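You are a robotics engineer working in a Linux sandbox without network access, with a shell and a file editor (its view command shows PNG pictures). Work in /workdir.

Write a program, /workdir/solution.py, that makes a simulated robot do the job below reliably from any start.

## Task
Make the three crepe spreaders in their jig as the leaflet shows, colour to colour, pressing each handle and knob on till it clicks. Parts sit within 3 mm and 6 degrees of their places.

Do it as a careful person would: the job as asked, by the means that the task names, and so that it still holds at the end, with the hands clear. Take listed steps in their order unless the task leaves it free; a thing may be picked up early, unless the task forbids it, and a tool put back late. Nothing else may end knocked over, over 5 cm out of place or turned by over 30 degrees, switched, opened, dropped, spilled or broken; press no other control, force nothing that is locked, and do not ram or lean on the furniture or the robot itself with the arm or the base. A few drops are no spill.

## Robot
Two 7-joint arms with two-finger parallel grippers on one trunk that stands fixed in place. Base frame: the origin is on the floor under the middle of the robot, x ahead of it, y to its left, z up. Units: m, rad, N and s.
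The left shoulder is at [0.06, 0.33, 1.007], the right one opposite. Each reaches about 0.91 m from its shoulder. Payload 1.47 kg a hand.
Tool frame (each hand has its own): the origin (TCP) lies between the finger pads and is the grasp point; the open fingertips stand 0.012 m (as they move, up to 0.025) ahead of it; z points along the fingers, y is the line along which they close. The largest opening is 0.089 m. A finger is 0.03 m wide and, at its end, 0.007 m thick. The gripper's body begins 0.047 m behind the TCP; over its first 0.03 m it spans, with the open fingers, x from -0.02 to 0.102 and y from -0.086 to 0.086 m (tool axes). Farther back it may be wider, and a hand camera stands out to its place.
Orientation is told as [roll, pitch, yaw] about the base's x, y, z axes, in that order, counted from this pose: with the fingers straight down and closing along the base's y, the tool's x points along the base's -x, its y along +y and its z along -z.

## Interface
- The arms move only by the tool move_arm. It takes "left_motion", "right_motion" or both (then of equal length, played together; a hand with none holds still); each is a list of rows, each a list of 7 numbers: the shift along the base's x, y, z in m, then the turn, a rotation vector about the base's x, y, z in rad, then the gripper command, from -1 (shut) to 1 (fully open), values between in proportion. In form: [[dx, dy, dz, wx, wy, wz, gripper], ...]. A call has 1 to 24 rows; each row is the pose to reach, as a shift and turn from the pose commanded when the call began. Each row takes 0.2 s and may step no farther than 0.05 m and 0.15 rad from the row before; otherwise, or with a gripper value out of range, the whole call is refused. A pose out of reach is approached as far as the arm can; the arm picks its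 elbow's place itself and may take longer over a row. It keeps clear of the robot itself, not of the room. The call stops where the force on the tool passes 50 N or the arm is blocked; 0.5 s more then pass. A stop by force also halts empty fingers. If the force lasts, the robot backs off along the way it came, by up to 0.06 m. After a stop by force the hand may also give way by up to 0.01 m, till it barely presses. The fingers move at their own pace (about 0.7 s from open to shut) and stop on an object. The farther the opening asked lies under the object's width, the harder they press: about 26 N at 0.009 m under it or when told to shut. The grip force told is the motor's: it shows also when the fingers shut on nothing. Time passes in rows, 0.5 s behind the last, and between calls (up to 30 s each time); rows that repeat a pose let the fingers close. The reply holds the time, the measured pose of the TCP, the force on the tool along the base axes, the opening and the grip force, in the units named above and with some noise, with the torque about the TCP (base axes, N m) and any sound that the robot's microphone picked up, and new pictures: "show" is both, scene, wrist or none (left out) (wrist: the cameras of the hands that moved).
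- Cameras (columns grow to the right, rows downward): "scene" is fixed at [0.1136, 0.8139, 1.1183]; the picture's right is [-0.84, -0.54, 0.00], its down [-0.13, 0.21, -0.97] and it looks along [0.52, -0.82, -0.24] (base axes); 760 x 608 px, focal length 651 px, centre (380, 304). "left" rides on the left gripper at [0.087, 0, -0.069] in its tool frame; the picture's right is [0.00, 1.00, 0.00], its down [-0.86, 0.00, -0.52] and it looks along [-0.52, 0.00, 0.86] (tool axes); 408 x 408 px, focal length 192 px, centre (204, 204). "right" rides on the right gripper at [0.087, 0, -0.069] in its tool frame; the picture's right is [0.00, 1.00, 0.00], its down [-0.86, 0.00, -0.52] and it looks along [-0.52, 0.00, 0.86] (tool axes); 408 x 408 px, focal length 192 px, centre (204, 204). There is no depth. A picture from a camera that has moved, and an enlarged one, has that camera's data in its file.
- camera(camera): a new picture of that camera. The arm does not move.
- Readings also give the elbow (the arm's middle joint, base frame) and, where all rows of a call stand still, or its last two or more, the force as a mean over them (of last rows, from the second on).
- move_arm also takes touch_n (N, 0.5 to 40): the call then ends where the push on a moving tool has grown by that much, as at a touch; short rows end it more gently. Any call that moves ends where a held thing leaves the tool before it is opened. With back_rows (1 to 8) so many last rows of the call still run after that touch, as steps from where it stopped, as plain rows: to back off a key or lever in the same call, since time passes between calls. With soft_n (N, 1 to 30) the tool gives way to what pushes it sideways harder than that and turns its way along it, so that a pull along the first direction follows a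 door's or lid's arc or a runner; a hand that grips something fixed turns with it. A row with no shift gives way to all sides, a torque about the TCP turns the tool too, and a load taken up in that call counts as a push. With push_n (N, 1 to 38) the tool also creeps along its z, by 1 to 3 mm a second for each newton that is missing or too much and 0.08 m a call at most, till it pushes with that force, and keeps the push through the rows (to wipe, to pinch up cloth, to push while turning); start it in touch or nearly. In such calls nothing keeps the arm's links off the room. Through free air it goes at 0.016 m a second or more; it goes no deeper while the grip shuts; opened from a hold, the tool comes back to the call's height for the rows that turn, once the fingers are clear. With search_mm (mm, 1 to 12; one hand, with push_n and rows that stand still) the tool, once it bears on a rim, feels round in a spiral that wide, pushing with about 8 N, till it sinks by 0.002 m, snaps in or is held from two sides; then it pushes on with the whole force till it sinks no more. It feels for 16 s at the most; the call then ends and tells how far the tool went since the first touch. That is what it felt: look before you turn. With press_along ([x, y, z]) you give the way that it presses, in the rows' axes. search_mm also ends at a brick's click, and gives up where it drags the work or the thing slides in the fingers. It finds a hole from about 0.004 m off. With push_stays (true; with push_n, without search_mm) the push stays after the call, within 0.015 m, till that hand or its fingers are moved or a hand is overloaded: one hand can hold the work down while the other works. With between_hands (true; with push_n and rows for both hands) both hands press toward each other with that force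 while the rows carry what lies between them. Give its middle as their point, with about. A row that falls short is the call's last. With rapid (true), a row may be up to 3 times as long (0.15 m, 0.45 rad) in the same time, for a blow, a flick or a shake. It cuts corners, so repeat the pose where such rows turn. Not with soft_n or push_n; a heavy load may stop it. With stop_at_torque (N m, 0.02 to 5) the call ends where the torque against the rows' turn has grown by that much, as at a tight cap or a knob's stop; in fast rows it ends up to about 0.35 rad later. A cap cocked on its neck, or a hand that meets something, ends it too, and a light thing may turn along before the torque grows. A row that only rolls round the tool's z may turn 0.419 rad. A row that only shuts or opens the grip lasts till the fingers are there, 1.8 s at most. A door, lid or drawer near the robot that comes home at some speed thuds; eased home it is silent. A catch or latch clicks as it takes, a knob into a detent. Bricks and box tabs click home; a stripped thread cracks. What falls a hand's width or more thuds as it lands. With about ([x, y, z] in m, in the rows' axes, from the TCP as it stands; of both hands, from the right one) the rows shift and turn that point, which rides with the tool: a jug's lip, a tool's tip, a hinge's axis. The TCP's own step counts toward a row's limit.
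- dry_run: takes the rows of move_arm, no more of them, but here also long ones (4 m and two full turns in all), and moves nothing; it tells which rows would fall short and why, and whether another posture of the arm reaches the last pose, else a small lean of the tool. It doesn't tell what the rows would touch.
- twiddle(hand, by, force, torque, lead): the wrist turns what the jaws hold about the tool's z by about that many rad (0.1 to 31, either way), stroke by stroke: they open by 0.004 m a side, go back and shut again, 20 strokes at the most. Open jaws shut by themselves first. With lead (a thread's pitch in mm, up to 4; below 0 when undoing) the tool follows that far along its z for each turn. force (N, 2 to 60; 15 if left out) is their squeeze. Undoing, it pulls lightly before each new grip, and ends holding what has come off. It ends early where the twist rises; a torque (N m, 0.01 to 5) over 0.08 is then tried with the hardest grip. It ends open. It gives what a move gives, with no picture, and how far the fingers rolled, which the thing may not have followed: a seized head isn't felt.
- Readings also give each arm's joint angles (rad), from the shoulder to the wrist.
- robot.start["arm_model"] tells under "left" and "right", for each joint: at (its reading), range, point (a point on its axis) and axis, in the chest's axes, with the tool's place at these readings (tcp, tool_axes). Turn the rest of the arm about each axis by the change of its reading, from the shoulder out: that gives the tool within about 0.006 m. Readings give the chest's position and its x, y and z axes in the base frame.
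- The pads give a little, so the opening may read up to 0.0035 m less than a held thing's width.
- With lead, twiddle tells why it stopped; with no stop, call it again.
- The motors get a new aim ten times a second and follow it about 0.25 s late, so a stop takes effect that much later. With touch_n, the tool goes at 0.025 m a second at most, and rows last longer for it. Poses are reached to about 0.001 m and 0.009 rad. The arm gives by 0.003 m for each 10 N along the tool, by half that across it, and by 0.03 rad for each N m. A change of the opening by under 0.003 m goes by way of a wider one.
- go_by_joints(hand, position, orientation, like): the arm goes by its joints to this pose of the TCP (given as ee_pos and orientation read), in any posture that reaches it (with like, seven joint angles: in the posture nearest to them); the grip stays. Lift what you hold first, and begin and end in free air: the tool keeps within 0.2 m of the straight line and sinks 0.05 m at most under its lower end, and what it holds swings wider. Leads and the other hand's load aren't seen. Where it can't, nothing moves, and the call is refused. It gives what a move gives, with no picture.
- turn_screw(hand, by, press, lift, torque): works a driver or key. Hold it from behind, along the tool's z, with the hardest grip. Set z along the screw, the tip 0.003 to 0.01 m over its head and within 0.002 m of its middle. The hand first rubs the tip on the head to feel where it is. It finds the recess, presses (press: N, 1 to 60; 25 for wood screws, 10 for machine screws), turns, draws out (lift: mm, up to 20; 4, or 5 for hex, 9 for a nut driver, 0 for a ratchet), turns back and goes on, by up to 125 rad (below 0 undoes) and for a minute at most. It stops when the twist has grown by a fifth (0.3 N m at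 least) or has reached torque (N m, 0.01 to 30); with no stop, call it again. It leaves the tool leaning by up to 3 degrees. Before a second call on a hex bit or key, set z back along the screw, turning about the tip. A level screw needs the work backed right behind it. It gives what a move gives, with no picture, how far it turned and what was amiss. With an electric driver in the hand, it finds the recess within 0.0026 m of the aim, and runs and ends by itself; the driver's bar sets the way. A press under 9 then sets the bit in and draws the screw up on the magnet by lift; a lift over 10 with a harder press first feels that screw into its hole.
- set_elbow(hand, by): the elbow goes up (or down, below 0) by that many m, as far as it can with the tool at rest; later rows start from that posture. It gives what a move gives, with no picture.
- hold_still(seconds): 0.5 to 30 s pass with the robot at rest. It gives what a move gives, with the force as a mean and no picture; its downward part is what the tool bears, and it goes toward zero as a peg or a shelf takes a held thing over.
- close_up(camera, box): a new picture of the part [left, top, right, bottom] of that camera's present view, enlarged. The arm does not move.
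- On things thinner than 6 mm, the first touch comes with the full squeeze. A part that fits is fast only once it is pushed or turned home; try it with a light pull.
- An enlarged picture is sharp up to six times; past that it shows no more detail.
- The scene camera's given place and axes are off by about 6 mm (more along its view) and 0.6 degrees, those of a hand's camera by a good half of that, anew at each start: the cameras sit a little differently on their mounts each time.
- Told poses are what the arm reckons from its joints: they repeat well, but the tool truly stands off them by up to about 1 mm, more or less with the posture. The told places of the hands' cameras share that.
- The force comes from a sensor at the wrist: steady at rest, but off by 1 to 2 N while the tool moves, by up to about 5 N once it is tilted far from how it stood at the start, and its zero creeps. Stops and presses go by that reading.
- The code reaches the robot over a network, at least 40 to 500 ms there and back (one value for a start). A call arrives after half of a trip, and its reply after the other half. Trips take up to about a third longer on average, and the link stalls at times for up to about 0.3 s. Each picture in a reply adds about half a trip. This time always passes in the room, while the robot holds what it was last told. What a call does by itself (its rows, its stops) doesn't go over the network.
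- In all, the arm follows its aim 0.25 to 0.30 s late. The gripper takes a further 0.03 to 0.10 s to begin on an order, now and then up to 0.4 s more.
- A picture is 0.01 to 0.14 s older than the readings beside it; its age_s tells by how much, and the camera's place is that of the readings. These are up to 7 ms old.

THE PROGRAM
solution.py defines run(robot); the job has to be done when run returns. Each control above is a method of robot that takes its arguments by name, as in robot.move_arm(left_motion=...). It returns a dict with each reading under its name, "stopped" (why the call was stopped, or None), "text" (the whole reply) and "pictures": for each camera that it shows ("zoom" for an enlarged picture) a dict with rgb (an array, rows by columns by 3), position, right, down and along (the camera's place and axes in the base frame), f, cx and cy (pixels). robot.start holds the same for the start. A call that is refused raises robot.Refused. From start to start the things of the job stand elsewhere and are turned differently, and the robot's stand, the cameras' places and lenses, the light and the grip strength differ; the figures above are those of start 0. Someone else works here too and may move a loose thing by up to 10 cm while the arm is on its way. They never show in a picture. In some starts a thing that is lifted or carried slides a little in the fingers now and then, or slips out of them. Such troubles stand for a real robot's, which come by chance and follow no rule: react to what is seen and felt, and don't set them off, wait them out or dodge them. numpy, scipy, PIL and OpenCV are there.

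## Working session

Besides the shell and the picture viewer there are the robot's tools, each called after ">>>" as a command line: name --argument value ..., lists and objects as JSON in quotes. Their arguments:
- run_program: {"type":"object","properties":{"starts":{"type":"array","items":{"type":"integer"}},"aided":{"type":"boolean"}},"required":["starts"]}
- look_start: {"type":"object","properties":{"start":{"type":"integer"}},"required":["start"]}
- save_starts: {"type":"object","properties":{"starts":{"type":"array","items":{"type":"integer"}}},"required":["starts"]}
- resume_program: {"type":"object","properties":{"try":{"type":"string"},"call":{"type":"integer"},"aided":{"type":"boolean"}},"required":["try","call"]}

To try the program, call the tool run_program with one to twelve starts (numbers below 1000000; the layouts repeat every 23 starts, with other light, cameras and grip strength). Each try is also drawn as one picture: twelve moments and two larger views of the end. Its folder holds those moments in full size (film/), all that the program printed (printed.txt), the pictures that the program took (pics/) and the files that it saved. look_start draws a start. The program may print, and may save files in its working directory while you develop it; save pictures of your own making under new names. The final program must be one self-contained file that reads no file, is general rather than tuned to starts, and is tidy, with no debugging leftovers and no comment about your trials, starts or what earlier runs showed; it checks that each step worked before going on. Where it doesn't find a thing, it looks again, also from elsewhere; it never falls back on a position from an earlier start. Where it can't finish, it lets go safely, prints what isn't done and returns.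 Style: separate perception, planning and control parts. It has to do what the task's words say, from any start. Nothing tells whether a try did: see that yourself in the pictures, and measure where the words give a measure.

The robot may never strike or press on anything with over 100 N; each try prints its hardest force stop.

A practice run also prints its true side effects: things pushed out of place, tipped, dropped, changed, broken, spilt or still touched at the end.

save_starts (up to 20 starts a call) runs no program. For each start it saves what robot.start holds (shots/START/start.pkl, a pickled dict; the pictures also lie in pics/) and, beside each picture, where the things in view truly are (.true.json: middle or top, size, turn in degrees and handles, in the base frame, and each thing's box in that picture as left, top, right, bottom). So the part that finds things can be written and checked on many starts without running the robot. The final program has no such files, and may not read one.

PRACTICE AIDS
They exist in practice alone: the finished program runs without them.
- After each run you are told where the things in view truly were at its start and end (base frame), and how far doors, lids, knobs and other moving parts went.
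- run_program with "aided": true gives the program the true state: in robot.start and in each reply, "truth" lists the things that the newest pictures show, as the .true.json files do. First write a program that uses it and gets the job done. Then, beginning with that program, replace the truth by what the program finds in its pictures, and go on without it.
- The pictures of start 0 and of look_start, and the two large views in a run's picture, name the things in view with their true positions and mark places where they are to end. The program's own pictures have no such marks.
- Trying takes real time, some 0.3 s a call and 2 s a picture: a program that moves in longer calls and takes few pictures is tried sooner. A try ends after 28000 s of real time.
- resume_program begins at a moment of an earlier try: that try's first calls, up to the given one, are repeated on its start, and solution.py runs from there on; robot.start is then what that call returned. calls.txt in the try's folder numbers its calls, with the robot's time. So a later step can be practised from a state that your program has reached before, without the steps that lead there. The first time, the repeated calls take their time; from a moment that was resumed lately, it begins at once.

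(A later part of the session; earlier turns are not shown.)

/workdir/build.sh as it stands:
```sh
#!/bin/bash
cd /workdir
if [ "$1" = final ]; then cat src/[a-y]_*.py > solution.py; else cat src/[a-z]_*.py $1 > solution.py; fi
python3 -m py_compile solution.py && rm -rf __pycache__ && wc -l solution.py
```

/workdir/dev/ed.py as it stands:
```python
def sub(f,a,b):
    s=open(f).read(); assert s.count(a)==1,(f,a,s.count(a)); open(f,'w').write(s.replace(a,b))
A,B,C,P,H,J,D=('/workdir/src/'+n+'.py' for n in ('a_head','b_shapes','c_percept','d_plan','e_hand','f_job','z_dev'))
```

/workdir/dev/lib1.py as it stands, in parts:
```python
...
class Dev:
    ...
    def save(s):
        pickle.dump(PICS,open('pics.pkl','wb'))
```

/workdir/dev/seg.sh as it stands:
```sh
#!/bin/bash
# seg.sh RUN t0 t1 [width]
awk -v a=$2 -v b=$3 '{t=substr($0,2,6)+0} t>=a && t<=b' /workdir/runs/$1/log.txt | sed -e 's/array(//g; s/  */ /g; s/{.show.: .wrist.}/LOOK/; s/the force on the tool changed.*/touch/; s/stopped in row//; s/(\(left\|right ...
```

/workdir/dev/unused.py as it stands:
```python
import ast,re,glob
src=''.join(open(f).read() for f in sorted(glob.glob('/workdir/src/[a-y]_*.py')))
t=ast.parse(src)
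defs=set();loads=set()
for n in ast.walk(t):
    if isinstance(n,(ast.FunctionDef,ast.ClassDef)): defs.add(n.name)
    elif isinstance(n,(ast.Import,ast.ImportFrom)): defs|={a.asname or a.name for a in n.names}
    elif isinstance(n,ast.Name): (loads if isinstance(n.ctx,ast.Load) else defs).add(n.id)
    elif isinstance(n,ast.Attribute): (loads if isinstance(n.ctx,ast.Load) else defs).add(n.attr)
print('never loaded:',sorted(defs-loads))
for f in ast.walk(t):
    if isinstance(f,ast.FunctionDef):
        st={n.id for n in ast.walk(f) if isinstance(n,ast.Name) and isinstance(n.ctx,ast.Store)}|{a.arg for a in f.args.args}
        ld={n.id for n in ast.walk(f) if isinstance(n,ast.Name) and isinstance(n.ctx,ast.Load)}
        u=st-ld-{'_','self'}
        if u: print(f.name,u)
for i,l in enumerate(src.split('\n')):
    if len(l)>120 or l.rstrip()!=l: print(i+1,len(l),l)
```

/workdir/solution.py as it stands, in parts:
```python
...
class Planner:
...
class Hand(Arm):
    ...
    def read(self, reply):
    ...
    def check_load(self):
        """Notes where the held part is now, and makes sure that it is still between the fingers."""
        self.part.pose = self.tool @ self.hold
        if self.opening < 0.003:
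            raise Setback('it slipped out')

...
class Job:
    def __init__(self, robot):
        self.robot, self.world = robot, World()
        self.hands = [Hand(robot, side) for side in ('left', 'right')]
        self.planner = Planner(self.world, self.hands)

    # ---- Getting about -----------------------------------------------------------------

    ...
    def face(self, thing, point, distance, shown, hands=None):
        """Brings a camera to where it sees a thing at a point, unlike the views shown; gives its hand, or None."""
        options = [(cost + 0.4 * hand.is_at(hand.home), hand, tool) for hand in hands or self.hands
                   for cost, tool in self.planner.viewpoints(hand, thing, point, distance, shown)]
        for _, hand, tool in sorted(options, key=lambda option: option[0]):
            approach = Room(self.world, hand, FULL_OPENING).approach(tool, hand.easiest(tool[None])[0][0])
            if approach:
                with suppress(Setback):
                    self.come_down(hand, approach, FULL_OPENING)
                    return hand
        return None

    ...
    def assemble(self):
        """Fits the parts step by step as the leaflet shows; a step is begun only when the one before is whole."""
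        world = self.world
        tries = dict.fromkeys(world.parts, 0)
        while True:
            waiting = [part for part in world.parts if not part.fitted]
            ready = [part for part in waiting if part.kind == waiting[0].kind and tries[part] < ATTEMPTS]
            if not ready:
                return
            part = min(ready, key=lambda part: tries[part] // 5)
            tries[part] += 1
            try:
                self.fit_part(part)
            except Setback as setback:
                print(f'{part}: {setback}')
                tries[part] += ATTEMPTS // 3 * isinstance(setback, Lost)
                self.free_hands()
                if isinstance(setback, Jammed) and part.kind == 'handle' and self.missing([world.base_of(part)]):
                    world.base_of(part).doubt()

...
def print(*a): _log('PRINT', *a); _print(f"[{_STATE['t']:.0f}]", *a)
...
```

```bash
cd /workdir && dev/seg.sh 019_start101 225 262 210 | cut -c1-210; echo; dev/seg.sh 019_start111 175 205 210 | cut -c1-210
```

```text
[ 228.6] #108 r 10 [-39.9 0. 216.2] p=[0.6003, 0.0248, 1.0604] w=0.0416 F=[-0.1, -0.1, 0.0] q=[ 0.58 0.76 -0. 0.67 -0. 1.7 0.58] 
[ 231.4] #109 r J p=[0.4697, -0.4066, 1.0801] w=0.0416 F=[0.2, -0.3, -0.2] q=[-0.14 -0.52 -0.03 2.34 -0.03 0.92 0.04] 
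[ 233.8] #110 l J p=[0.5849, 0.2959, 1.06] w=0.0416 F=[-0.2, 0.3, -0.1] q=[-0.4 -0.21 0.43 2.16 0.22 0.69 -0.24] 
[ 237.5] #111 l 11 [ -0.1 0.1 -223.3] p=[0.585, 0.296, 0.8365] w=0.0416 F=[-0.6, 0.2, 0.2] q=[-0.25 0.22 0.29 2.44 -0.08 -0.01 -0.06] 
[ 238.5] #112 l 1 [0. 0. 0.] LOOK p=[0.5851, 0.2961, 0.8365] w=0.0416 F=[-0.8, 0.1, 0.2] 
[ 238.5] find_again blue bar v[25] p=[0.5878 0.296 0.7601] z=[0. 0. 1.] yaw=171.4 sup=0.98 pnt=0.99 n=209 e=0.28 TRUE c=[0.586, 0.296, 0.75] tilt=0 err=[ 1.8 -0. 0.1] (0.0s)
[ 242.3] #113 l 14 [ -0.2 0.3 -65.2] {'touch_n': 6} p=[0.5852, 0.2962, 0.7719] w=0.0416 F=[0.1, 0.0, 0.6] q=[-0.1 0.41 0.13 2.43 -0.09 -0.2 -0.04] 
[ 243.9] #114 l 2 [0. 0. 0.] p=[0.5847, 0.2963, 0.7714] w=0.0 F=[-0.4, 0.1, 0.4] 
[ 243.9] RELEASE
[ 245.5] #115 l 2 [0. 0. 0.] p=[0.5847, 0.2963, 0.7714] w=0.0424 F=[-0.4, 0.0, 0.1] 
[ 247.5] #116 l 6 [ 0. 0. 65.] p=[0.5843, 0.2969, 0.8366] w=0.042 F=[-0.2, 0.5, 0.4] 
[ 247.5] PRINT blue bar: the fingers missed it
[ 247.5] FREE_HANDS
[ 247.5] FIT_PART blue bar
[ 247.5] FIND blue bar
[ 250.8] #118 l 10 [ 0. 0. 223.4] p=[0.5845, 0.2964, 1.0606] w=0.0424 F=[-0.4, 0.3, 0.2] q=[-0.43 -0.22 0.45 2.17 0.25 0.68 -0.26] 
[ 252.3] #119 l J p=[0.5837, 0.2962, 1.0597] w=0.042 F=[-0.1, -0.1, 0.2] q=[-0.17 0.03 0.24 1.78 -0. 1.18 0.01] 
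[ 253.9] #120 l 2 [0. 0. 0.] p=[0.5838, 0.2964, 1.0601] w=0.0888 F=[-0.2, -0.2, 0.0] 
[ 256.3] #121 l 8 [ -0.5 -0.1 -99.8] p=[0.5833, 0.2962, 0.9609] w=0.0888 F=[0.0, 0.2, 0.3] 
[ 257.3] #122 l 1 [0. 0. 0.] LOOK p=[0.5833, 0.2962, 0.9611] w=0.0888 F=[-0.1, 0.4, 0.5] 
[ 257.3] find_anyhow blue bar v[26] p=[0.5735 0.361 0.7595] z=[-0.013 -0.101 0.995] yaw=174.4 sup=0.96 pnt=0.97 n=150 e=0.38 TRUE c=[0.573, 0.361, 0.75] tilt=0 err=[ 0.7 1. -0.4] (0.9s)
[ 260.9] #124 l 7 [ 0. 0. 98.9] p=[0.5828, 0.2961, 1.0599] w=0.0888 F=[-0.2, 0.0, 0.0] 

[ 176.0] #78 l 6 [ 0. 0. 65.] p=[0.6371, 0.1125, 0.8372] w=0.0415 F=[0.4, -0.1, -0.2] 
[ 176.8] #79 l 1 [0. 0. 0.] LOOK p=[0.6373, 0.1126, 0.837] w=0.0415 F=[0.2, -0.1, 0.0] 
[ 176.8] is_seated red bar v[17] True (0.0s)
[ 176.8] FIT_PART green bar
[ 176.8] PICK green bar ('left', [-1.22, -0. ]), [0. , 0. , 0.0075]), 0.042, [-0.08, -0.17, 0.14, 1.95, 0.02, 1.35, -1.17])) (0.4s)
[ 180.0] #81 l 10 [ 0. 0. 223.] p=[0.6374, 0.113, 1.0607] w=0.0415 F=[0.4, -0.3, -0.1] q=[ 0.28 0.54 0.13 1.05 -0.06 1.55 0.42] 
[ 182.5] #82 l J p=[0.4898, 0.3019, 1.0605] w=0.0415 F=[0.5, -0.5, -0.2] q=[-0.03 -0.17 0.09 1.96 0.01 1.35 -1.16] 
[ 185.6] #83 l 12 [ -0. -0.3 -227.8] p=[0.4897, 0.3017, 0.832] w=0.0415 F=[0.0, -0.2, 0.1] q=[-0.02 0.09 0.09 2.36 -0.01 0.69 -1.15] 
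[ 186.4] #84 l 1 [0. 0. 0.] LOOK p=[0.4896, 0.3016, 0.8322] w=0.0415 F=[-0.2, -0.2, 0.0] 
[ 186.4] find_again green bar v[18] p=[0.4898 0.3017 0.7596] z=[0. 0.001 1. ] yaw=-69.5 sup=0.99 pnt=0.99 n=191 e=0.18 TRUE c=[0.49, 0.302, 0.75] tilt=0 err=[-0.2 -0.3 -0.4] (0.0s)
[ 189.8] #85 l 14 [ 0.2 0.1 -65.1] {'touch_n': 6} p=[0.49, 0.3014, 0.7668] w=0.0415 F=[0.0, -0.5, 0.3] q=[-0.07 0.26 0.13 2.39 -0.06 0.5 -1.11] 
[ 191.2] #86 l 2 [0. 0. 0.] p=[0.4898, 0.3013, 0.7668] w=0.0 F=[0.7, -0.4, -0.1] 
[ 191.2] RELEASE
[ 192.6] #87 l 2 [0. 0. 0.] p=[0.4898, 0.3013, 0.7668] w=0.0415 F=[0.6, -0.5, -0.2] 
[ 194.5] #88 l 6 [ 0. 0. 65.] p=[0.4901, 0.301, 0.832] w=0.0418 F=[0.3, 0.1, -0.3] 
[ 194.5] PRINT green bar: the fingers missed it
[ 194.5] FREE_HANDS
[ 194.5] FIT_PART green bar
[ 194.5] FIND green bar
[ 197.6] #90 l 11 [ 0. 0. 228.] p=[0.4897, 0.3013, 1.0603] w=0.0418 F=[-0.1, 0.1, -0.2] q=[-0.08 -0.17 0.13 1.95 0.02 1.35 -1.17] 
[ 199.7] #91 l J p=[0.4849, 0.302, 1.0601] w=0.0418 F=[0.7, 0.1, 0.1] q=[ 0.05 -0.3 0.01 2.12 0. 1.17 0. ] 
[ 201.1] #92 l 2 [0. 0. 0.] p=[0.4849, 0.302, 1.0602] w=0.0887 F=[0.2, -0.1, -0.2] 
[ 203.3] #93 l 8 [ 0.4 -0. -100.4] p=[0.4854, 0.302, 0.9593] w=0.0887 F=[0.7, -0.5, 0.2] 
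[ 204.1] #94 l 1 [0. 0. 0.] LOOK p=[0.4854, 0.302, 0.9596] w=0.0887 F=[0.4, -0.3, 0.3] 
[ 204.1] find_anyhow green bar v[19] p=[0.5612 0.3469 0.7595] z=[-0.024 0.013 1. ] yaw=119.7 sup=0.99 pnt=0.99 n=154 e=0.20 TRUE c=[0.562, 0.347, 0.75] tilt=0 err=[-0.5 -0.3 -0.5] (1.4s)
```

```bash
cd /workdir && grep -h REFUSED runs/01[0-9]_*/log.txt | cut -c10-170 | sed 's/[0-9.-]\+/N/g' | sort | uniq -c | sort -rn | head; echo; grep -l Traceback runs/01[0-9]_*/log.txt; echo; grep -h "STOP" runs/019_*/log.txt | sed 's/.*STOP//; s/[0-9.-]\+/N/g' | sort | uniq -c | sort -rn | head; grep -h "END real" runs/019_*/log.txt; grep -h "LOWER -> False" -c runs/019_*/log.txt | tr '\n' ' '
```

```text
     47    REFUSED go_by_joints it found no way there; nothing moved


     28  stopped in row N (right hand): it sank and bears again, or is held from two sides; the commanded pose is now t
     18  stopped in row N (left hand): the force on the tool changed by as much as was asked; the commanded pose now l
     14  stopped in row N (left hand): it sank and bears again, or is held from two sides; the commanded pose is now th
     12  stopped in row N (left hand): the force on the tool changed by as much as was asked; the commanded pose now li
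      4  stopped in row N (right hand): the force on the tool changed by as much as was asked; the commanded pose now 
      3  stopped in row N (right hand): the held thing left the tool; the commanded pose is now the measured one
      2  stopped in row N (right hand): the force on the tool changed by as much as was asked; the commanded pose now l
[ 554.6] END real 921 cpu 92 views 70
[ 638.7] END real 971 cpu 69 views 74
[ 597.6] END real 926 cpu 41 views 69
[ 567.5] END real 864 cpu 44 views 69
[ 512.1] END real 814 cpu 52 views 72
[ 634.6] END real 939 cpu 43 views 71
[ 911.7] END real 1405 cpu 73 views 101
[ 557.2] END real 876 cpu 44 views 68
[ 494.1] END real 759 cpu 43 views 70
[ 571.5] END real 913 cpu 50 views 68
[ 567.6] END real 898 cpu 44 views 71
[ 530.0] END real 849 cpu 43 views 71
0 0 0 0 0 0 0 0 0 0 0 0 
```

View /workdir/runs/019_start106/film.png

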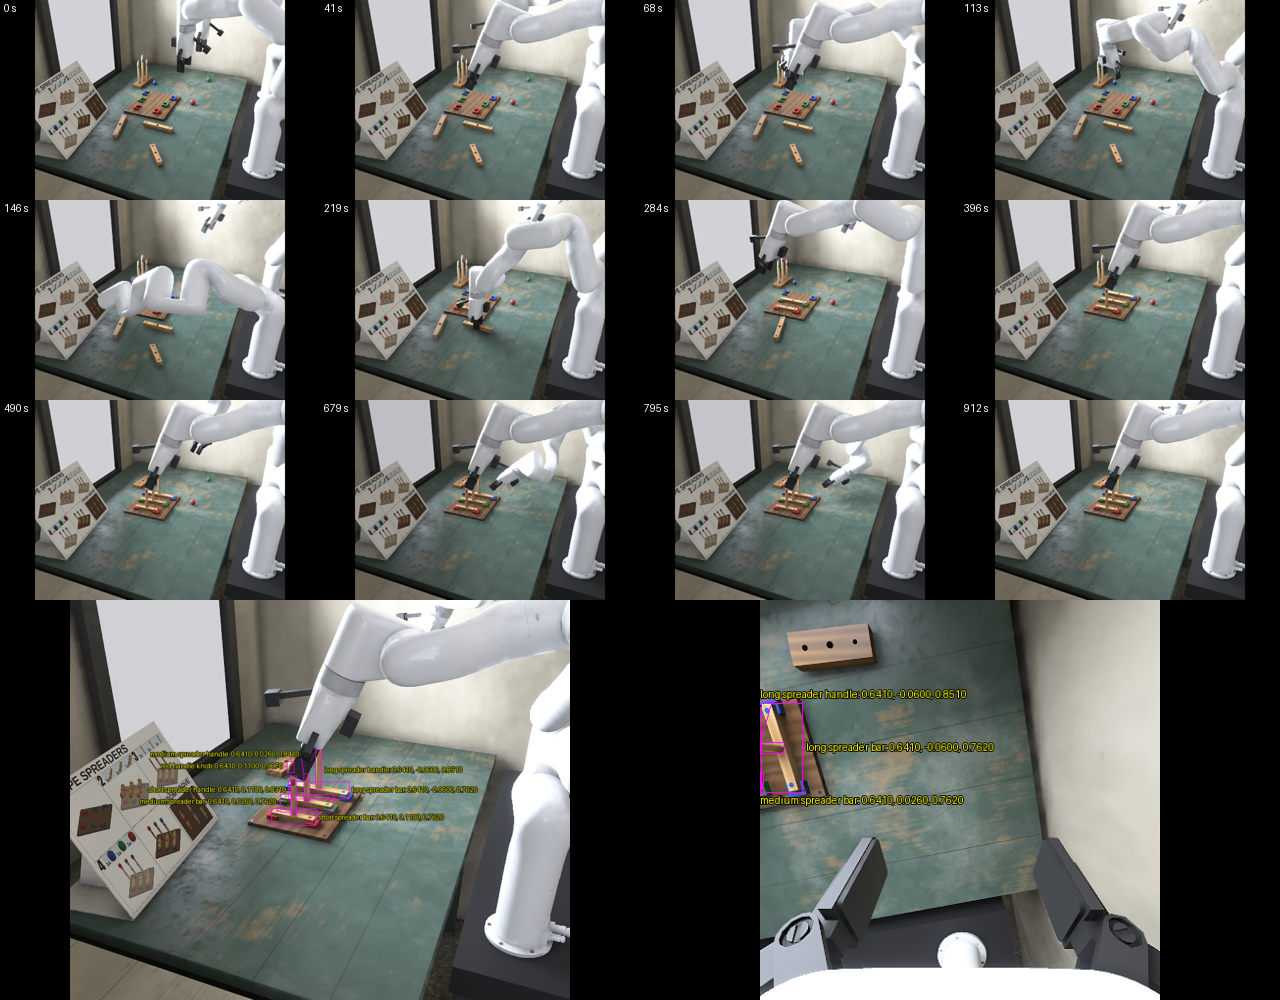

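```bash
cd /workdir && cat > /tmp/e5.py <<'EOF'
exec(open('/workdir/dev/ed.py').read())
sub(J,'''        self.planner = Planner(self.world, self.hands)
''','''        self.planner = Planner(self.world, self.hands)
        self.troubles = (Setback, robot.Refused)
''')
sub(J,'''                with suppress(Setback):
                    hand.check_load()
''','''                with suppress(*self.troubles):
                    hand.check_load()
''')
sub(J,'''            except Setback as setback:
                print(f'{part}: {setback}')''','''            except self.troubles as setback:
                print(f'{part}: {setback}')''')
sub(J,'''        except Setback as setback:
            print(setback)''','''        except self.troubles as setback:
            print(setback)''')
EOF
python3 /tmp/e5.py && ./build.sh final && python3 dev/unused.py && grep -n -i "truth\|open(\|DEV\|pickle\|debug\|trial\|earlier" solution.py; tail -5 solution.py
```

```text
2066 solution.py
never loaded: ['_', '__str__']


def run(robot):
    undone = Job(robot).run()
    print('Not done: ' + ', '.join(map(str, undone)) if undone else 'All three spreaders are made.')
```

>>> run_program --starts '[204,205,206,207,208,209,210,211,212,213,214,215]'

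```text
start 204: the program ran to its end; ended at 870 s after 435 calls; force stops 0; side effects: none; picture: runs/020_start204/film.png
truly, at the start (base frame, m): short spreader bar middle [0.706, 0.196, 0.75], turned -142.0 degrees; medium spreader bar middle [0.408, 0.162, 0.75], turned 158.0 degrees; long spreader bar middle [0.37, 0.013, 0.75], turned 104.0 degrees; short spreader handle middle [0.588, -0.43, 0.821], turned -103.0 degrees; red handle knob middle [0.468, -0.147, 0.755], turned 70.0 degrees; medium spreader handle middle [0.611, -0.332, 0.831], turned -103.0 degrees; green handle knob middle [0.724, -0.352, 0.755], turned 61.0 degrees; long spreader handle middle [0.599, -0.381, 0.841], turned -103.0 degrees; blue handle knob middle [0.911, -0.277, 0.755], turned -30.0 degrees
truly, at the end (base frame, m): short spreader bar middle [0.641, 0.01, 0.762], turned -90.0 degrees; medium spreader bar middle [0.641, -0.075, 0.762], turned 90.0 degrees; long spreader bar middle [0.641, -0.16, 0.762], turned 90.0 degrees; short spreader handle middle [0.641, 0.01, 0.831], turned -102.0 degrees; red handle knob middle [0.641, 0.01, 0.907], turned 40.0 degrees; medium spreader handle middle [0.641, -0.075, 0.841], turned -88.0 degrees; green handle knob middle [0.641, -0.075, 0.927], turned 59.0 degrees; long spreader handle middle [0.641, -0.16, 0.851], turned -102.0 degrees; blue handle knob middle [0.641, -0.16, 0.947], turned -21.0 degrees; handle stand middle [0.599, -0.382, 0.751], turned -103.0 degrees
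red bar: it slipped out
red bar: it slipped out
red bar: it slipped out
green bar: it slipped out
green bar: it slipped out
All three spreaders are made.

start 205: the program ran to its end; ended at 537 s after 294 calls; force stops 0; side effects: none; picture: runs/020_start205/film.png
truly, at the start (base frame, m): short spreader bar middle [0.578, 0.501, 0.75], turned -48.0 degrees; medium spreader bar middle [0.532, 0.303, 0.75], turned 44.0 degrees; long spreader bar middle [0.648, 0.327, 0.75], turned 5.0 degrees; short spreader handle middle [0.731, -0.268, 0.821], turned -99.0 degrees; red handle knob middle [0.657, -0.286, 0.755], turned 82.0 degrees; medium spreader handle middle [0.746, -0.169, 0.831], turned -99.0 degrees; green handle knob middle [0.407, -0.154, 0.755], turned 148.0 degrees; long spreader handle middle [0.738, -0.218, 0.841], turned -99.0 degrees; blue handle knob middle [0.536, -0.345, 0.755], turned -157.0 degrees; handle stand middle [0.738, -0.218, 0.751], turned -99.0 degrees
truly, at the end (base frame, m): short spreader bar middle [0.64, 0.16, 0.762], turned -90.0 degrees; medium spreader bar middle [0.64, 0.074, 0.762], turned 90.0 degrees; long spreader bar middle [0.64, -0.009, 0.762], turned 90.0 degrees; short spreader handle middle [0.64, 0.16, 0.831], turned -83.0 degrees; red handle knob middle [0.64, 0.16, 0.907], turned 80.0 degrees; medium spreader handle middle [0.64, 0.074, 0.841], turned -78.0 degrees; green handle knob middle [0.64, 0.074, 0.927], turned 119.0 degrees; long spreader handle middle [0.64, -0.009, 0.851], turned -99.0 degrees; blue handle knob middle [0.64, -0.009, 0.947], turned -157.0 degrees; handle stand middle [0.738, -0.221, 0.751], turned -99.0 degrees
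All three spreaders are made.

start 206: the program ran to its end; ended at 564 s after 322 calls; force stops 0; side effects: none; picture: runs/020_start206/film.png
truly, at the start (base frame, m): short spreader bar middle [0.622, 0.257, 0.75], turned 50.0 degrees; medium spreader bar middle [0.467, 0.23, 0.75], turned 165.0 degrees; long spreader bar middle [0.702, 0.442, 0.75], turned 109.0 degrees; short spreader handle middle [0.664, -0.287, 0.821], turned -71.0 degrees; red handle knob middle [0.439, -0.258, 0.755], turned 28.0 degrees; medium spreader handle middle [0.631, -0.193, 0.831], turned -71.0 degrees; green handle knob middle [0.842, -0.173, 0.755], turned -111.0 degrees; long spreader handle middle [0.647, -0.24, 0.841], turned -71.0 degrees; blue handle knob middle [0.613, -0.389, 0.755], turned -10.0 degrees; handle stand middle [0.647, -0.24, 0.751], turned -71.0 degrees
truly, at the end (base frame, m): short spreader bar middle [0.64, 0.11, 0.762], turned 90.0 degrees; medium spreader bar middle [0.64, 0.025, 0.762], turned 90.0 degrees; long spreader bar middle [0.639, -0.059, 0.762], turned 90.0 degrees; short spreader handle middle [0.64, 0.11, 0.831], turned -73.0 degrees; red handle knob middle [0.64, 0.11, 0.907], turned 28.0 degrees; medium spreader handle middle [0.64, 0.025, 0.841], turned -40.0 degrees; green handle knob middle [0.64, 0.025, 0.927], turned -124.0 degrees; long spreader handle middle [0.639, -0.059, 0.851], turned -67.0 degrees; blue handle knob middle [0.639, -0.059, 0.947], turned -10.0 degrees; handle stand middle [0.646, -0.237, 0.751], turned -71.0 degrees
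red bar: the fingers missed it
All three spreaders are made.

start 207: the program ran to its end; ended at 550 s after 282 calls; force stops 0; side effects: none; picture: runs/020_start207/film.png
truly, at the start (base frame, m): short spreader bar middle [0.768, 0.23, 0.75], turned -173.0 degrees; medium spreader bar middle [0.446, 0.106, 0.75], turned -25.0 degrees; long spreader bar middle [0.665, 0.173, 0.75], turned -39.0 degrees; short spreader handle middle [0.616, -0.428, 0.821], turned -98.0 degrees; red handle knob middle [0.52, -0.382, 0.755], turned 130.0 degrees; medium spreader handle middle [0.631, -0.329, 0.831], turned -98.0 degrees; green handle knob middle [0.658, -0.505, 0.755], turned -175.0 degrees; long spreader handle middle [0.624, -0.378, 0.841], turned -98.0 degrees; blue handle knob middle [0.448, -0.226, 0.755], turned 148.0 degrees
truly, at the end (base frame, m): short spreader bar middle [0.641, 0.01, 0.762], turned -90.0 degrees; medium spreader bar middle [0.639, -0.074, 0.762], turned -90.0 degrees; long spreader bar middle [0.64, -0.16, 0.762], turned -90.0 degrees; short spreader handle middle [0.641, 0.01, 0.831], turned -100.0 degrees; red handle knob middle [0.641, 0.01, 0.907], turned 155.0 degrees; medium spreader handle middle [0.639, -0.074, 0.841], turned -7.0 degrees; green handle knob middle [0.639, -0.074, 0.927], turned -159.0 degrees; long spreader handle middle [0.64, -0.16, 0.851], turned -100.0 degrees; blue handle knob middle [0.64, -0.16, 0.947], turned 129.0 degrees; handle stand middle [0.624, -0.379, 0.751], turned -98.0 degrees
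All three spreaders are made.

start 208: the program ran to its end; ended at 580 s after 298 calls; force stops 0; side effects: none; picture: runs/020_start208/film.png
truly, at the start (base frame, m): short spreader bar middle [0.684, 0.269, 0.75], turned -163.0 degrees; medium spreader bar middle [0.461, 0.087, 0.75], turned 136.0 degrees; long spreader bar middle [0.586, 0.25, 0.75], turned -29.0 degrees; short spreader handle middle [0.681, -0.431, 0.821], turned -103.0 degrees; red handle knob middle [0.593, -0.431, 0.755], turned -4.0 degrees; medium spreader handle middle [0.704, -0.333, 0.831], turned -103.0 degrees; green handle knob middle [0.788, -0.358, 0.755], turned 28.0 degrees; long spreader handle middle [0.693, -0.382, 0.841], turned -103.0 degrees; blue handle knob middle [0.726, -0.513, 0.755], turned -143.0 degrees
truly, at the end (base frame, m): short spreader bar middle [0.641, 0.01, 0.762], turned -90.0 degrees; medium spreader bar middle [0.64, -0.075, 0.762], turned 90.0 degrees; long spreader bar middle [0.641, -0.16, 0.762], turned -90.0 degrees; short spreader handle middle [0.641, 0.01, 0.831], turned -103.0 degrees; red handle knob middle [0.641, 0.01, 0.907], turned 10.0 degrees; medium spreader handle middle [0.64, -0.075, 0.841], turned -71.0 degrees; green handle knob middle [0.64, -0.075, 0.927], turned 29.0 degrees; long spreader handle middle [0.641, -0.16, 0.851], turned -102.0 degrees; blue handle knob middle [0.641, -0.16, 0.947], turned -143.0 degrees; handle stand middle [0.691, -0.385, 0.751], turned -103.0 degrees
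blue knob: it slipped out
All three spreaders are made.

start 209: the program ran to its end; ended at 601 s after 323 calls; force stops 0; side effects: none; picture: runs/020_start209/film.png
truly, at the start (base frame, m): short spreader bar middle [0.416, 0.223, 0.75], turned -158.0 degrees; medium spreader bar middle [0.529, 0.136, 0.75], turned 152.0 degrees; long spreader bar middle [0.684, 0.219, 0.75], turned -48.0 degrees; short spreader handle middle [0.706, -0.326, 0.821], turned -58.0 degrees; red handle knob middle [0.524, -0.27, 0.755], turned -98.0 degrees; medium spreader handle middle [0.653, -0.241, 0.831], turned -58.0 degrees; green handle knob middle [0.863, -0.309, 0.755], turned 131.0 degrees; long spreader handle middle [0.679, -0.283, 0.841], turned -58.0 degrees; blue handle knob middle [0.393, -0.391, 0.755], turned 173.0 degrees
truly, at the end (base frame, m): short spreader bar middle [0.64, 0.061, 0.762], turned -90.0 degrees; medium spreader bar middle [0.64, -0.025, 0.762], turned 90.0 degrees; long spreader bar middle [0.64, -0.11, 0.762], turned -90.0 degrees; short spreader handle middle [0.64, 0.061, 0.831], turned -61.0 degrees; red handle knob middle [0.64, 0.061, 0.907], turned -98.0 degrees; medium spreader handle middle [0.64, -0.025, 0.841], turned -24.0 degrees; green handle knob middle [0.64, -0.025, 0.927], turned 130.0 degrees; long spreader handle middle [0.64, -0.11, 0.851], turned -55.0 degrees; blue handle knob middle [0.64, -0.11, 0.947], turned -172.0 degrees; handle stand middle [0.679, -0.283, 0.751], turned -58.0 degrees
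All three spreaders are made.

start 210: the program ran to its end; ended at 556 s after 299 calls; force stops 0; side effects: none; picture: runs/020_start210/film.png
truly, at the start (base frame, m): short spreader bar middle [0.746, 0.383, 0.75], turned -9.0 degrees; medium spreader bar middle [0.403, 0.126, 0.75], turned 20.0 degrees; long spreader bar middle [0.67, 0.388, 0.75], turned -17.0 degrees; short spreader handle middle [0.731, -0.277, 0.821], turned -92.0 degrees; red handle knob middle [0.435, -0.045, 0.755], turned 138.0 degrees; medium spreader handle middle [0.735, -0.177, 0.831], turned -92.0 degrees; green handle knob middle [0.581, -0.143, 0.755], turned -154.0 degrees; long spreader handle middle [0.733, -0.227, 0.841], turned -92.0 degrees; blue handle knob middle [0.612, -0.251, 0.755], turned -139.0 degrees; handle stand middle [0.733, -0.227, 0.751], turned -92.0 degrees
truly, at the end (base frame, m): short spreader bar middle [0.639, 0.16, 0.762], turned -90.0 degrees; medium spreader bar middle [0.641, 0.074, 0.762], turned 90.0 degrees; long spreader bar middle [0.64, -0.01, 0.762], turned -90.0 degrees; short spreader handle middle [0.639, 0.16, 0.831], turned -74.0 degrees; red handle knob middle [0.639, 0.16, 0.907], turned 123.0 degrees; medium spreader handle middle [0.641, 0.074, 0.841], turned -60.0 degrees; green handle knob middle [0.641, 0.074, 0.927], turned 171.0 degrees; long spreader handle middle [0.64, -0.01, 0.851], turned -72.0 degrees; blue handle knob middle [0.64, -0.01, 0.947], turned -148.0 degrees; handle stand middle [0.733, -0.228, 0.751], turned -92.0 degrees
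All three spreaders are made.

start 211: the program ran to its end; ended at 727 s after 351 calls; force stops 0; side effects: none; picture: runs/020_start211/film.png
truly, at the start (base frame, m): short spreader bar middle [0.741, 0.338, 0.75], turned 9.0 degrees; medium spreader bar middle [0.63, 0.395, 0.75], turned -23.0 degrees; long spreader bar middle [0.548, 0.212, 0.75], turned 94.0 degrees; short spreader handle middle [0.821, -0.263, 0.821], turned -59.0 degrees; red handle knob middle [0.605, -0.151, 0.755], turned -52.0 degrees; medium spreader handle middle [0.77, -0.177, 0.831], turned -59.0 degrees; green handle knob middle [0.677, -0.338, 0.755], turned 101.0 degrees; long spreader handle middle [0.795, -0.22, 0.841], turned -59.0 degrees; blue handle knob middle [0.481, 0.076, 0.755], turned 53.0 degrees
truly, at the end (base frame, m): short spreader bar middle [0.639, 0.11, 0.762], turned 90.0 degrees; medium spreader bar middle [0.64, 0.025, 0.762], turned -90.0 degrees; long spreader bar middle [0.641, -0.059, 0.762], turned 90.0 degrees; short spreader handle middle [0.639, 0.11, 0.831], turned -58.0 degrees; red handle knob middle [0.639, 0.11, 0.907], turned 13.0 degrees; medium spreader handle middle [0.64, 0.025, 0.841], turned -46.0 degrees; green handle knob middle [0.64, 0.025, 0.927], turned 164.0 degrees; long spreader handle middle [0.641, -0.059, 0.851], turned -54.0 degrees; blue handle knob middle [0.641, -0.059, 0.947], turned 79.0 degrees
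red knob: it slipped out
green knob: it slipped out
All three spreaders are made.

start 212: the program ran to its end; ended at 678 s after 338 calls; force stops 0; side effects: none; picture: runs/020_start212/film.png
truly, at the start (base frame, m): short spreader bar middle [0.552, 0.449, 0.75], turned -44.0 degrees; medium spreader bar middle [0.461, 0.214, 0.75], turned -13.0 degrees; long spreader bar middle [0.672, 0.415, 0.75], turned -178.0 degrees; short spreader handle middle [0.719, -0.186, 0.821], turned -129.0 degrees; red handle knob middle [0.716, -0.361, 0.755], turned 51.0 degrees; medium spreader handle middle [0.782, -0.108, 0.831], turned -129.0 degrees; green handle knob middle [0.546, -0.16, 0.755], turned -106.0 degrees; long spreader handle middle [0.75, -0.147, 0.841], turned -129.0 degrees; blue handle knob middle [0.482, -0.178, 0.755], turned -2.0 degrees; spreader leaflet middle [0.842, 0.372, 0.873], turned -80.0 degrees; handle stand middle [0.75, -0.147, 0.751], turned -129.0 degrees
truly, at the end (base frame, m): short spreader bar middle [0.64, 0.161, 0.762], turned -90.0 degrees; medium spreader bar middle [0.64, 0.076, 0.762], turned -90.0 degrees; long spreader bar middle [0.64, -0.009, 0.762], turned 90.0 degrees; short spreader handle middle [0.64, 0.161, 0.831], turned -120.0 degrees; red handle knob middle [0.64, 0.161, 0.907], turned 52.0 degrees; medium spreader handle middle [0.64, 0.076, 0.841], turned -51.0 degrees; green handle knob middle [0.64, 0.076, 0.927], turned -135.0 degrees; long spreader handle middle [0.64, -0.009, 0.851], turned -133.0 degrees; blue handle knob middle [0.64, -0.009, 0.947], turned -32.0 degrees; spreader leaflet middle [0.842, 0.372, 0.873], turned -80.0 degrees
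green bar: the fingers met something
All three spreaders are made.

start 213: the program ran to its end; ended at 568 s after 273 calls; force stops 0; side effects: none; picture: runs/020_start213/film.png
truly, at the start (base frame, m): short spreader bar middle [0.708, 0.181, 0.75], turned -109.0 degrees; medium spreader bar middle [0.587, 0.305, 0.75], turned 36.0 degrees; long spreader bar middle [0.515, 0.12, 0.75], turned -41.0 degrees; short spreader handle middle [0.732, -0.422, 0.821], turned -62.0 degrees; red handle knob middle [0.485, -0.434, 0.755], turned 112.0 degrees; medium spreader handle middle [0.685, -0.333, 0.831], turned -62.0 degrees; green handle knob middle [0.527, -0.49, 0.755], turned 77.0 degrees; long spreader handle middle [0.709, -0.378, 0.841], turned -62.0 degrees; blue handle knob middle [0.797, -0.141, 0.755], turned -40.0 degrees; handle stand middle [0.709, -0.378, 0.751], turned -62.0 degrees
truly, at the end (base frame, m): short spreader bar middle [0.64, 0.011, 0.762], turned -90.0 degrees; medium spreader bar middle [0.641, -0.075, 0.762], turned 90.0 degrees; long spreader bar middle [0.64, -0.159, 0.762], turned -90.0 degrees; short spreader handle middle [0.64, 0.011, 0.831], turned -75.0 degrees; red handle knob middle [0.64, 0.011, 0.907], turned 157.0 degrees; medium spreader handle middle [0.641, -0.075, 0.841], turned -34.0 degrees; green handle knob middle [0.641, -0.075, 0.927], turned 105.0 degrees; long spreader handle middle [0.64, -0.159, 0.851], turned -49.0 degrees; blue handle knob middle [0.64, -0.159, 0.947], turned -24.0 degrees; handle stand middle [0.709, -0.378, 0.751], turned -63.0 degrees
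All three spreaders are made.

start 214: the program ran to its end; ended at 857 s after 419 calls; force stops 0; side effects: none; picture: runs/020_start214/film.png
truly, at the start (base frame, m): short spreader bar middle [0.577, 0.226, 0.75], turned 0.0 degrees; medium spreader bar middle [0.489, 0.353, 0.75], turned -13.0 degrees; long spreader bar middle [0.67, 0.363, 0.75], turned 166.0 degrees; short spreader handle middle [0.791, -0.301, 0.821], turned -111.0 degrees; red handle knob middle [0.546, -0.159, 0.755], turned 169.0 degrees; medium spreader handle middle [0.827, -0.208, 0.831], turned -111.0 degrees; green handle knob middle [0.483, -0.052, 0.755], turned -38.0 degrees; long spreader handle middle [0.809, -0.254, 0.841], turned -111.0 degrees; blue handle knob middle [0.713, -0.41, 0.755], turned -72.0 degrees
truly, at the end (base frame, m): short spreader bar middle [0.64, 0.111, 0.762], turned -90.0 degrees; medium spreader bar middle [0.641, 0.025, 0.762], turned -90.0 degrees; long spreader bar middle [0.641, -0.06, 0.762], turned 90.0 degrees; short spreader handle middle [0.64, 0.111, 0.831], turned -111.0 degrees; medium spreader handle middle [0.641, 0.025, 0.841], turned -68.0 degrees; long spreader handle middle [0.641, -0.06, 0.851], turned -115.0 degrees; blue handle knob middle [0.641, -0.06, 0.947], turned 100.0 degrees
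blue knob: it slipped out
blue knob: it slipped out
All three spreaders are made.

start 215: the program ran to its end; ended at 596 s after 289 calls; force stops 0; side effects: none; picture: runs/020_start215/film.png
truly, at the start (base frame, m): short spreader bar middle [0.619, 0.356, 0.75], turned 13.0 degrees; medium spreader bar middle [0.441, -0.008, 0.75], turned 155.0 degrees; long spreader bar middle [0.386, 0.225, 0.75], turned -169.0 degrees; short spreader handle middle [0.653, -0.276, 0.821], turned -95.0 degrees; red handle knob middle [0.493, -0.318, 0.755], turned -173.0 degrees; medium spreader handle middle [0.663, -0.177, 0.831], turned -95.0 degrees; green handle knob middle [0.792, -0.021, 0.755], turned -33.0 degrees; long spreader handle middle [0.658, -0.226, 0.841], turned -95.0 degrees; blue handle knob middle [0.466, -0.152, 0.755], turned 37.0 degrees; spreader leaflet middle [0.899, 0.399, 0.873], turned -84.0 degrees; handle stand middle [0.658, -0.226, 0.751], turned -95.0 degrees
truly, at the end (base frame, m): short spreader bar middle [0.639, 0.16, 0.762], turned 90.0 degrees; medium spreader bar middle [0.641, 0.075, 0.762], turned -90.0 degrees; long spreader bar middle [0.641, -0.01, 0.762], turned 90.0 degrees; short spreader handle middle [0.639, 0.16, 0.831], turned -72.0 degrees; red handle knob middle [0.639, 0.16, 0.907], turned -114.0 degrees; medium spreader handle middle [0.641, 0.075, 0.841], turned -77.0 degrees; green handle knob middle [0.641, 0.075, 0.927], turned -47.0 degrees; long spreader handle middle [0.641, -0.01, 0.851], turned -104.0 degrees; blue handle knob middle [0.641, -0.01, 0.947], turned 6.0 degrees; handle stand middle [0.657, -0.224, 0.751], turned -95.0 degrees
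All three spreaders are made.
```

View /workdir/runs/020_start214/film.png

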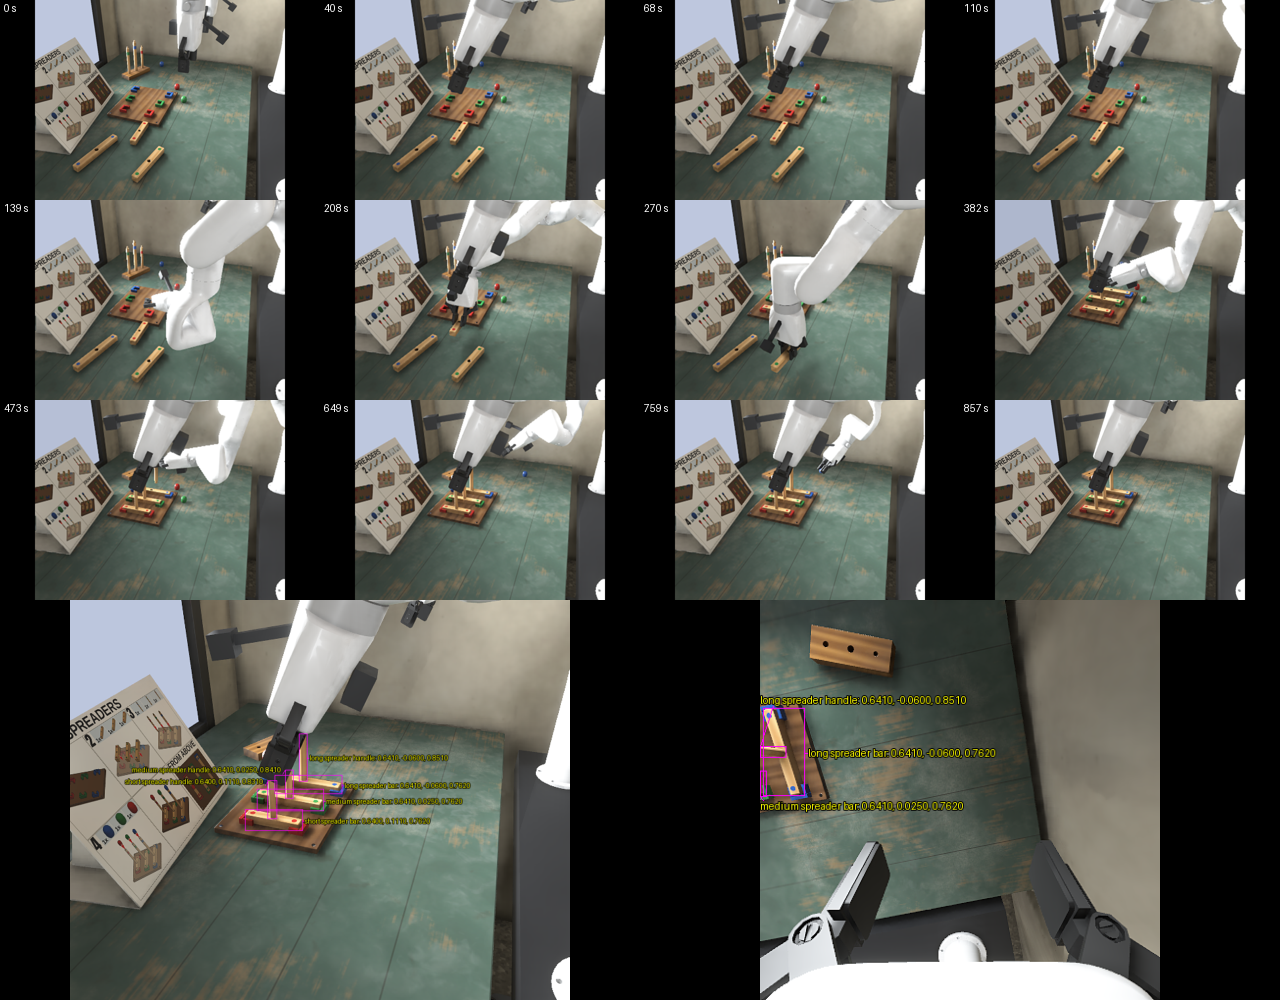

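```bash
cd /workdir && ls runs/020_start214 runs/020_start214/film && ls runs/020_start214/pics | tail -12 && tail -12 runs/020_start214/calls.txt | cut -c1-200
```

```text
runs/020_start214:
calls.txt
film
film.png
pics
printed.txt
solution.py

runs/020_start214/film:
00_0s.png
01_40s.png
02_68s.png
03_110s.png
04_139s.png
05_208s.png
06_270s.png
07_382s.png
08_473s.png
09_649s.png
10_759s.png
11_857s.png
451_right.json
451_right.png
452_zoom.json
452_zoom.png
453_zoom.json
453_zoom.png
455_right.json
455_right.png
456_zoom.json
456_zoom.png
469_right.json
469_right.png
405 837.8 s move_arm
406 839.9 s move_arm
407 840.9 s move_arm
408 842.4 s move_arm
409 844.5 s move_arm
410 845.2 s dry_run
411 847.6 s move_arm
412 851.4 s go_by_joints
413 853.0 s move_arm
414 854.3 s move_arm
415 855.3 s move_arm
416 857.3 s go_by_joints
```

```bash
cd /workdir && python3 -c "
from PIL import Image
import glob
ims=[]
for n in range(204,216):
    f=sorted(glob.glob(f'runs/020_start{n}/pics/*.png'),key=lambda s:int(s.split('/')[-1].split('_')[0]))[-1]
    ims.append(Image.open(f).convert('RGB').resize((408,408)))
W=Image.new('RGB',(408*4,408*3))
for k,i in enumerate(ims): W.paste(i,(408*(k%4),408*(k//4)))
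W.save('/tmp/last12.png')
Image.open('runs/020_start214/pics/469_right.png').resize((816,816),Image.LANCZOS).save('/tmp/l214.png')
"
```

```text
(no output)
```

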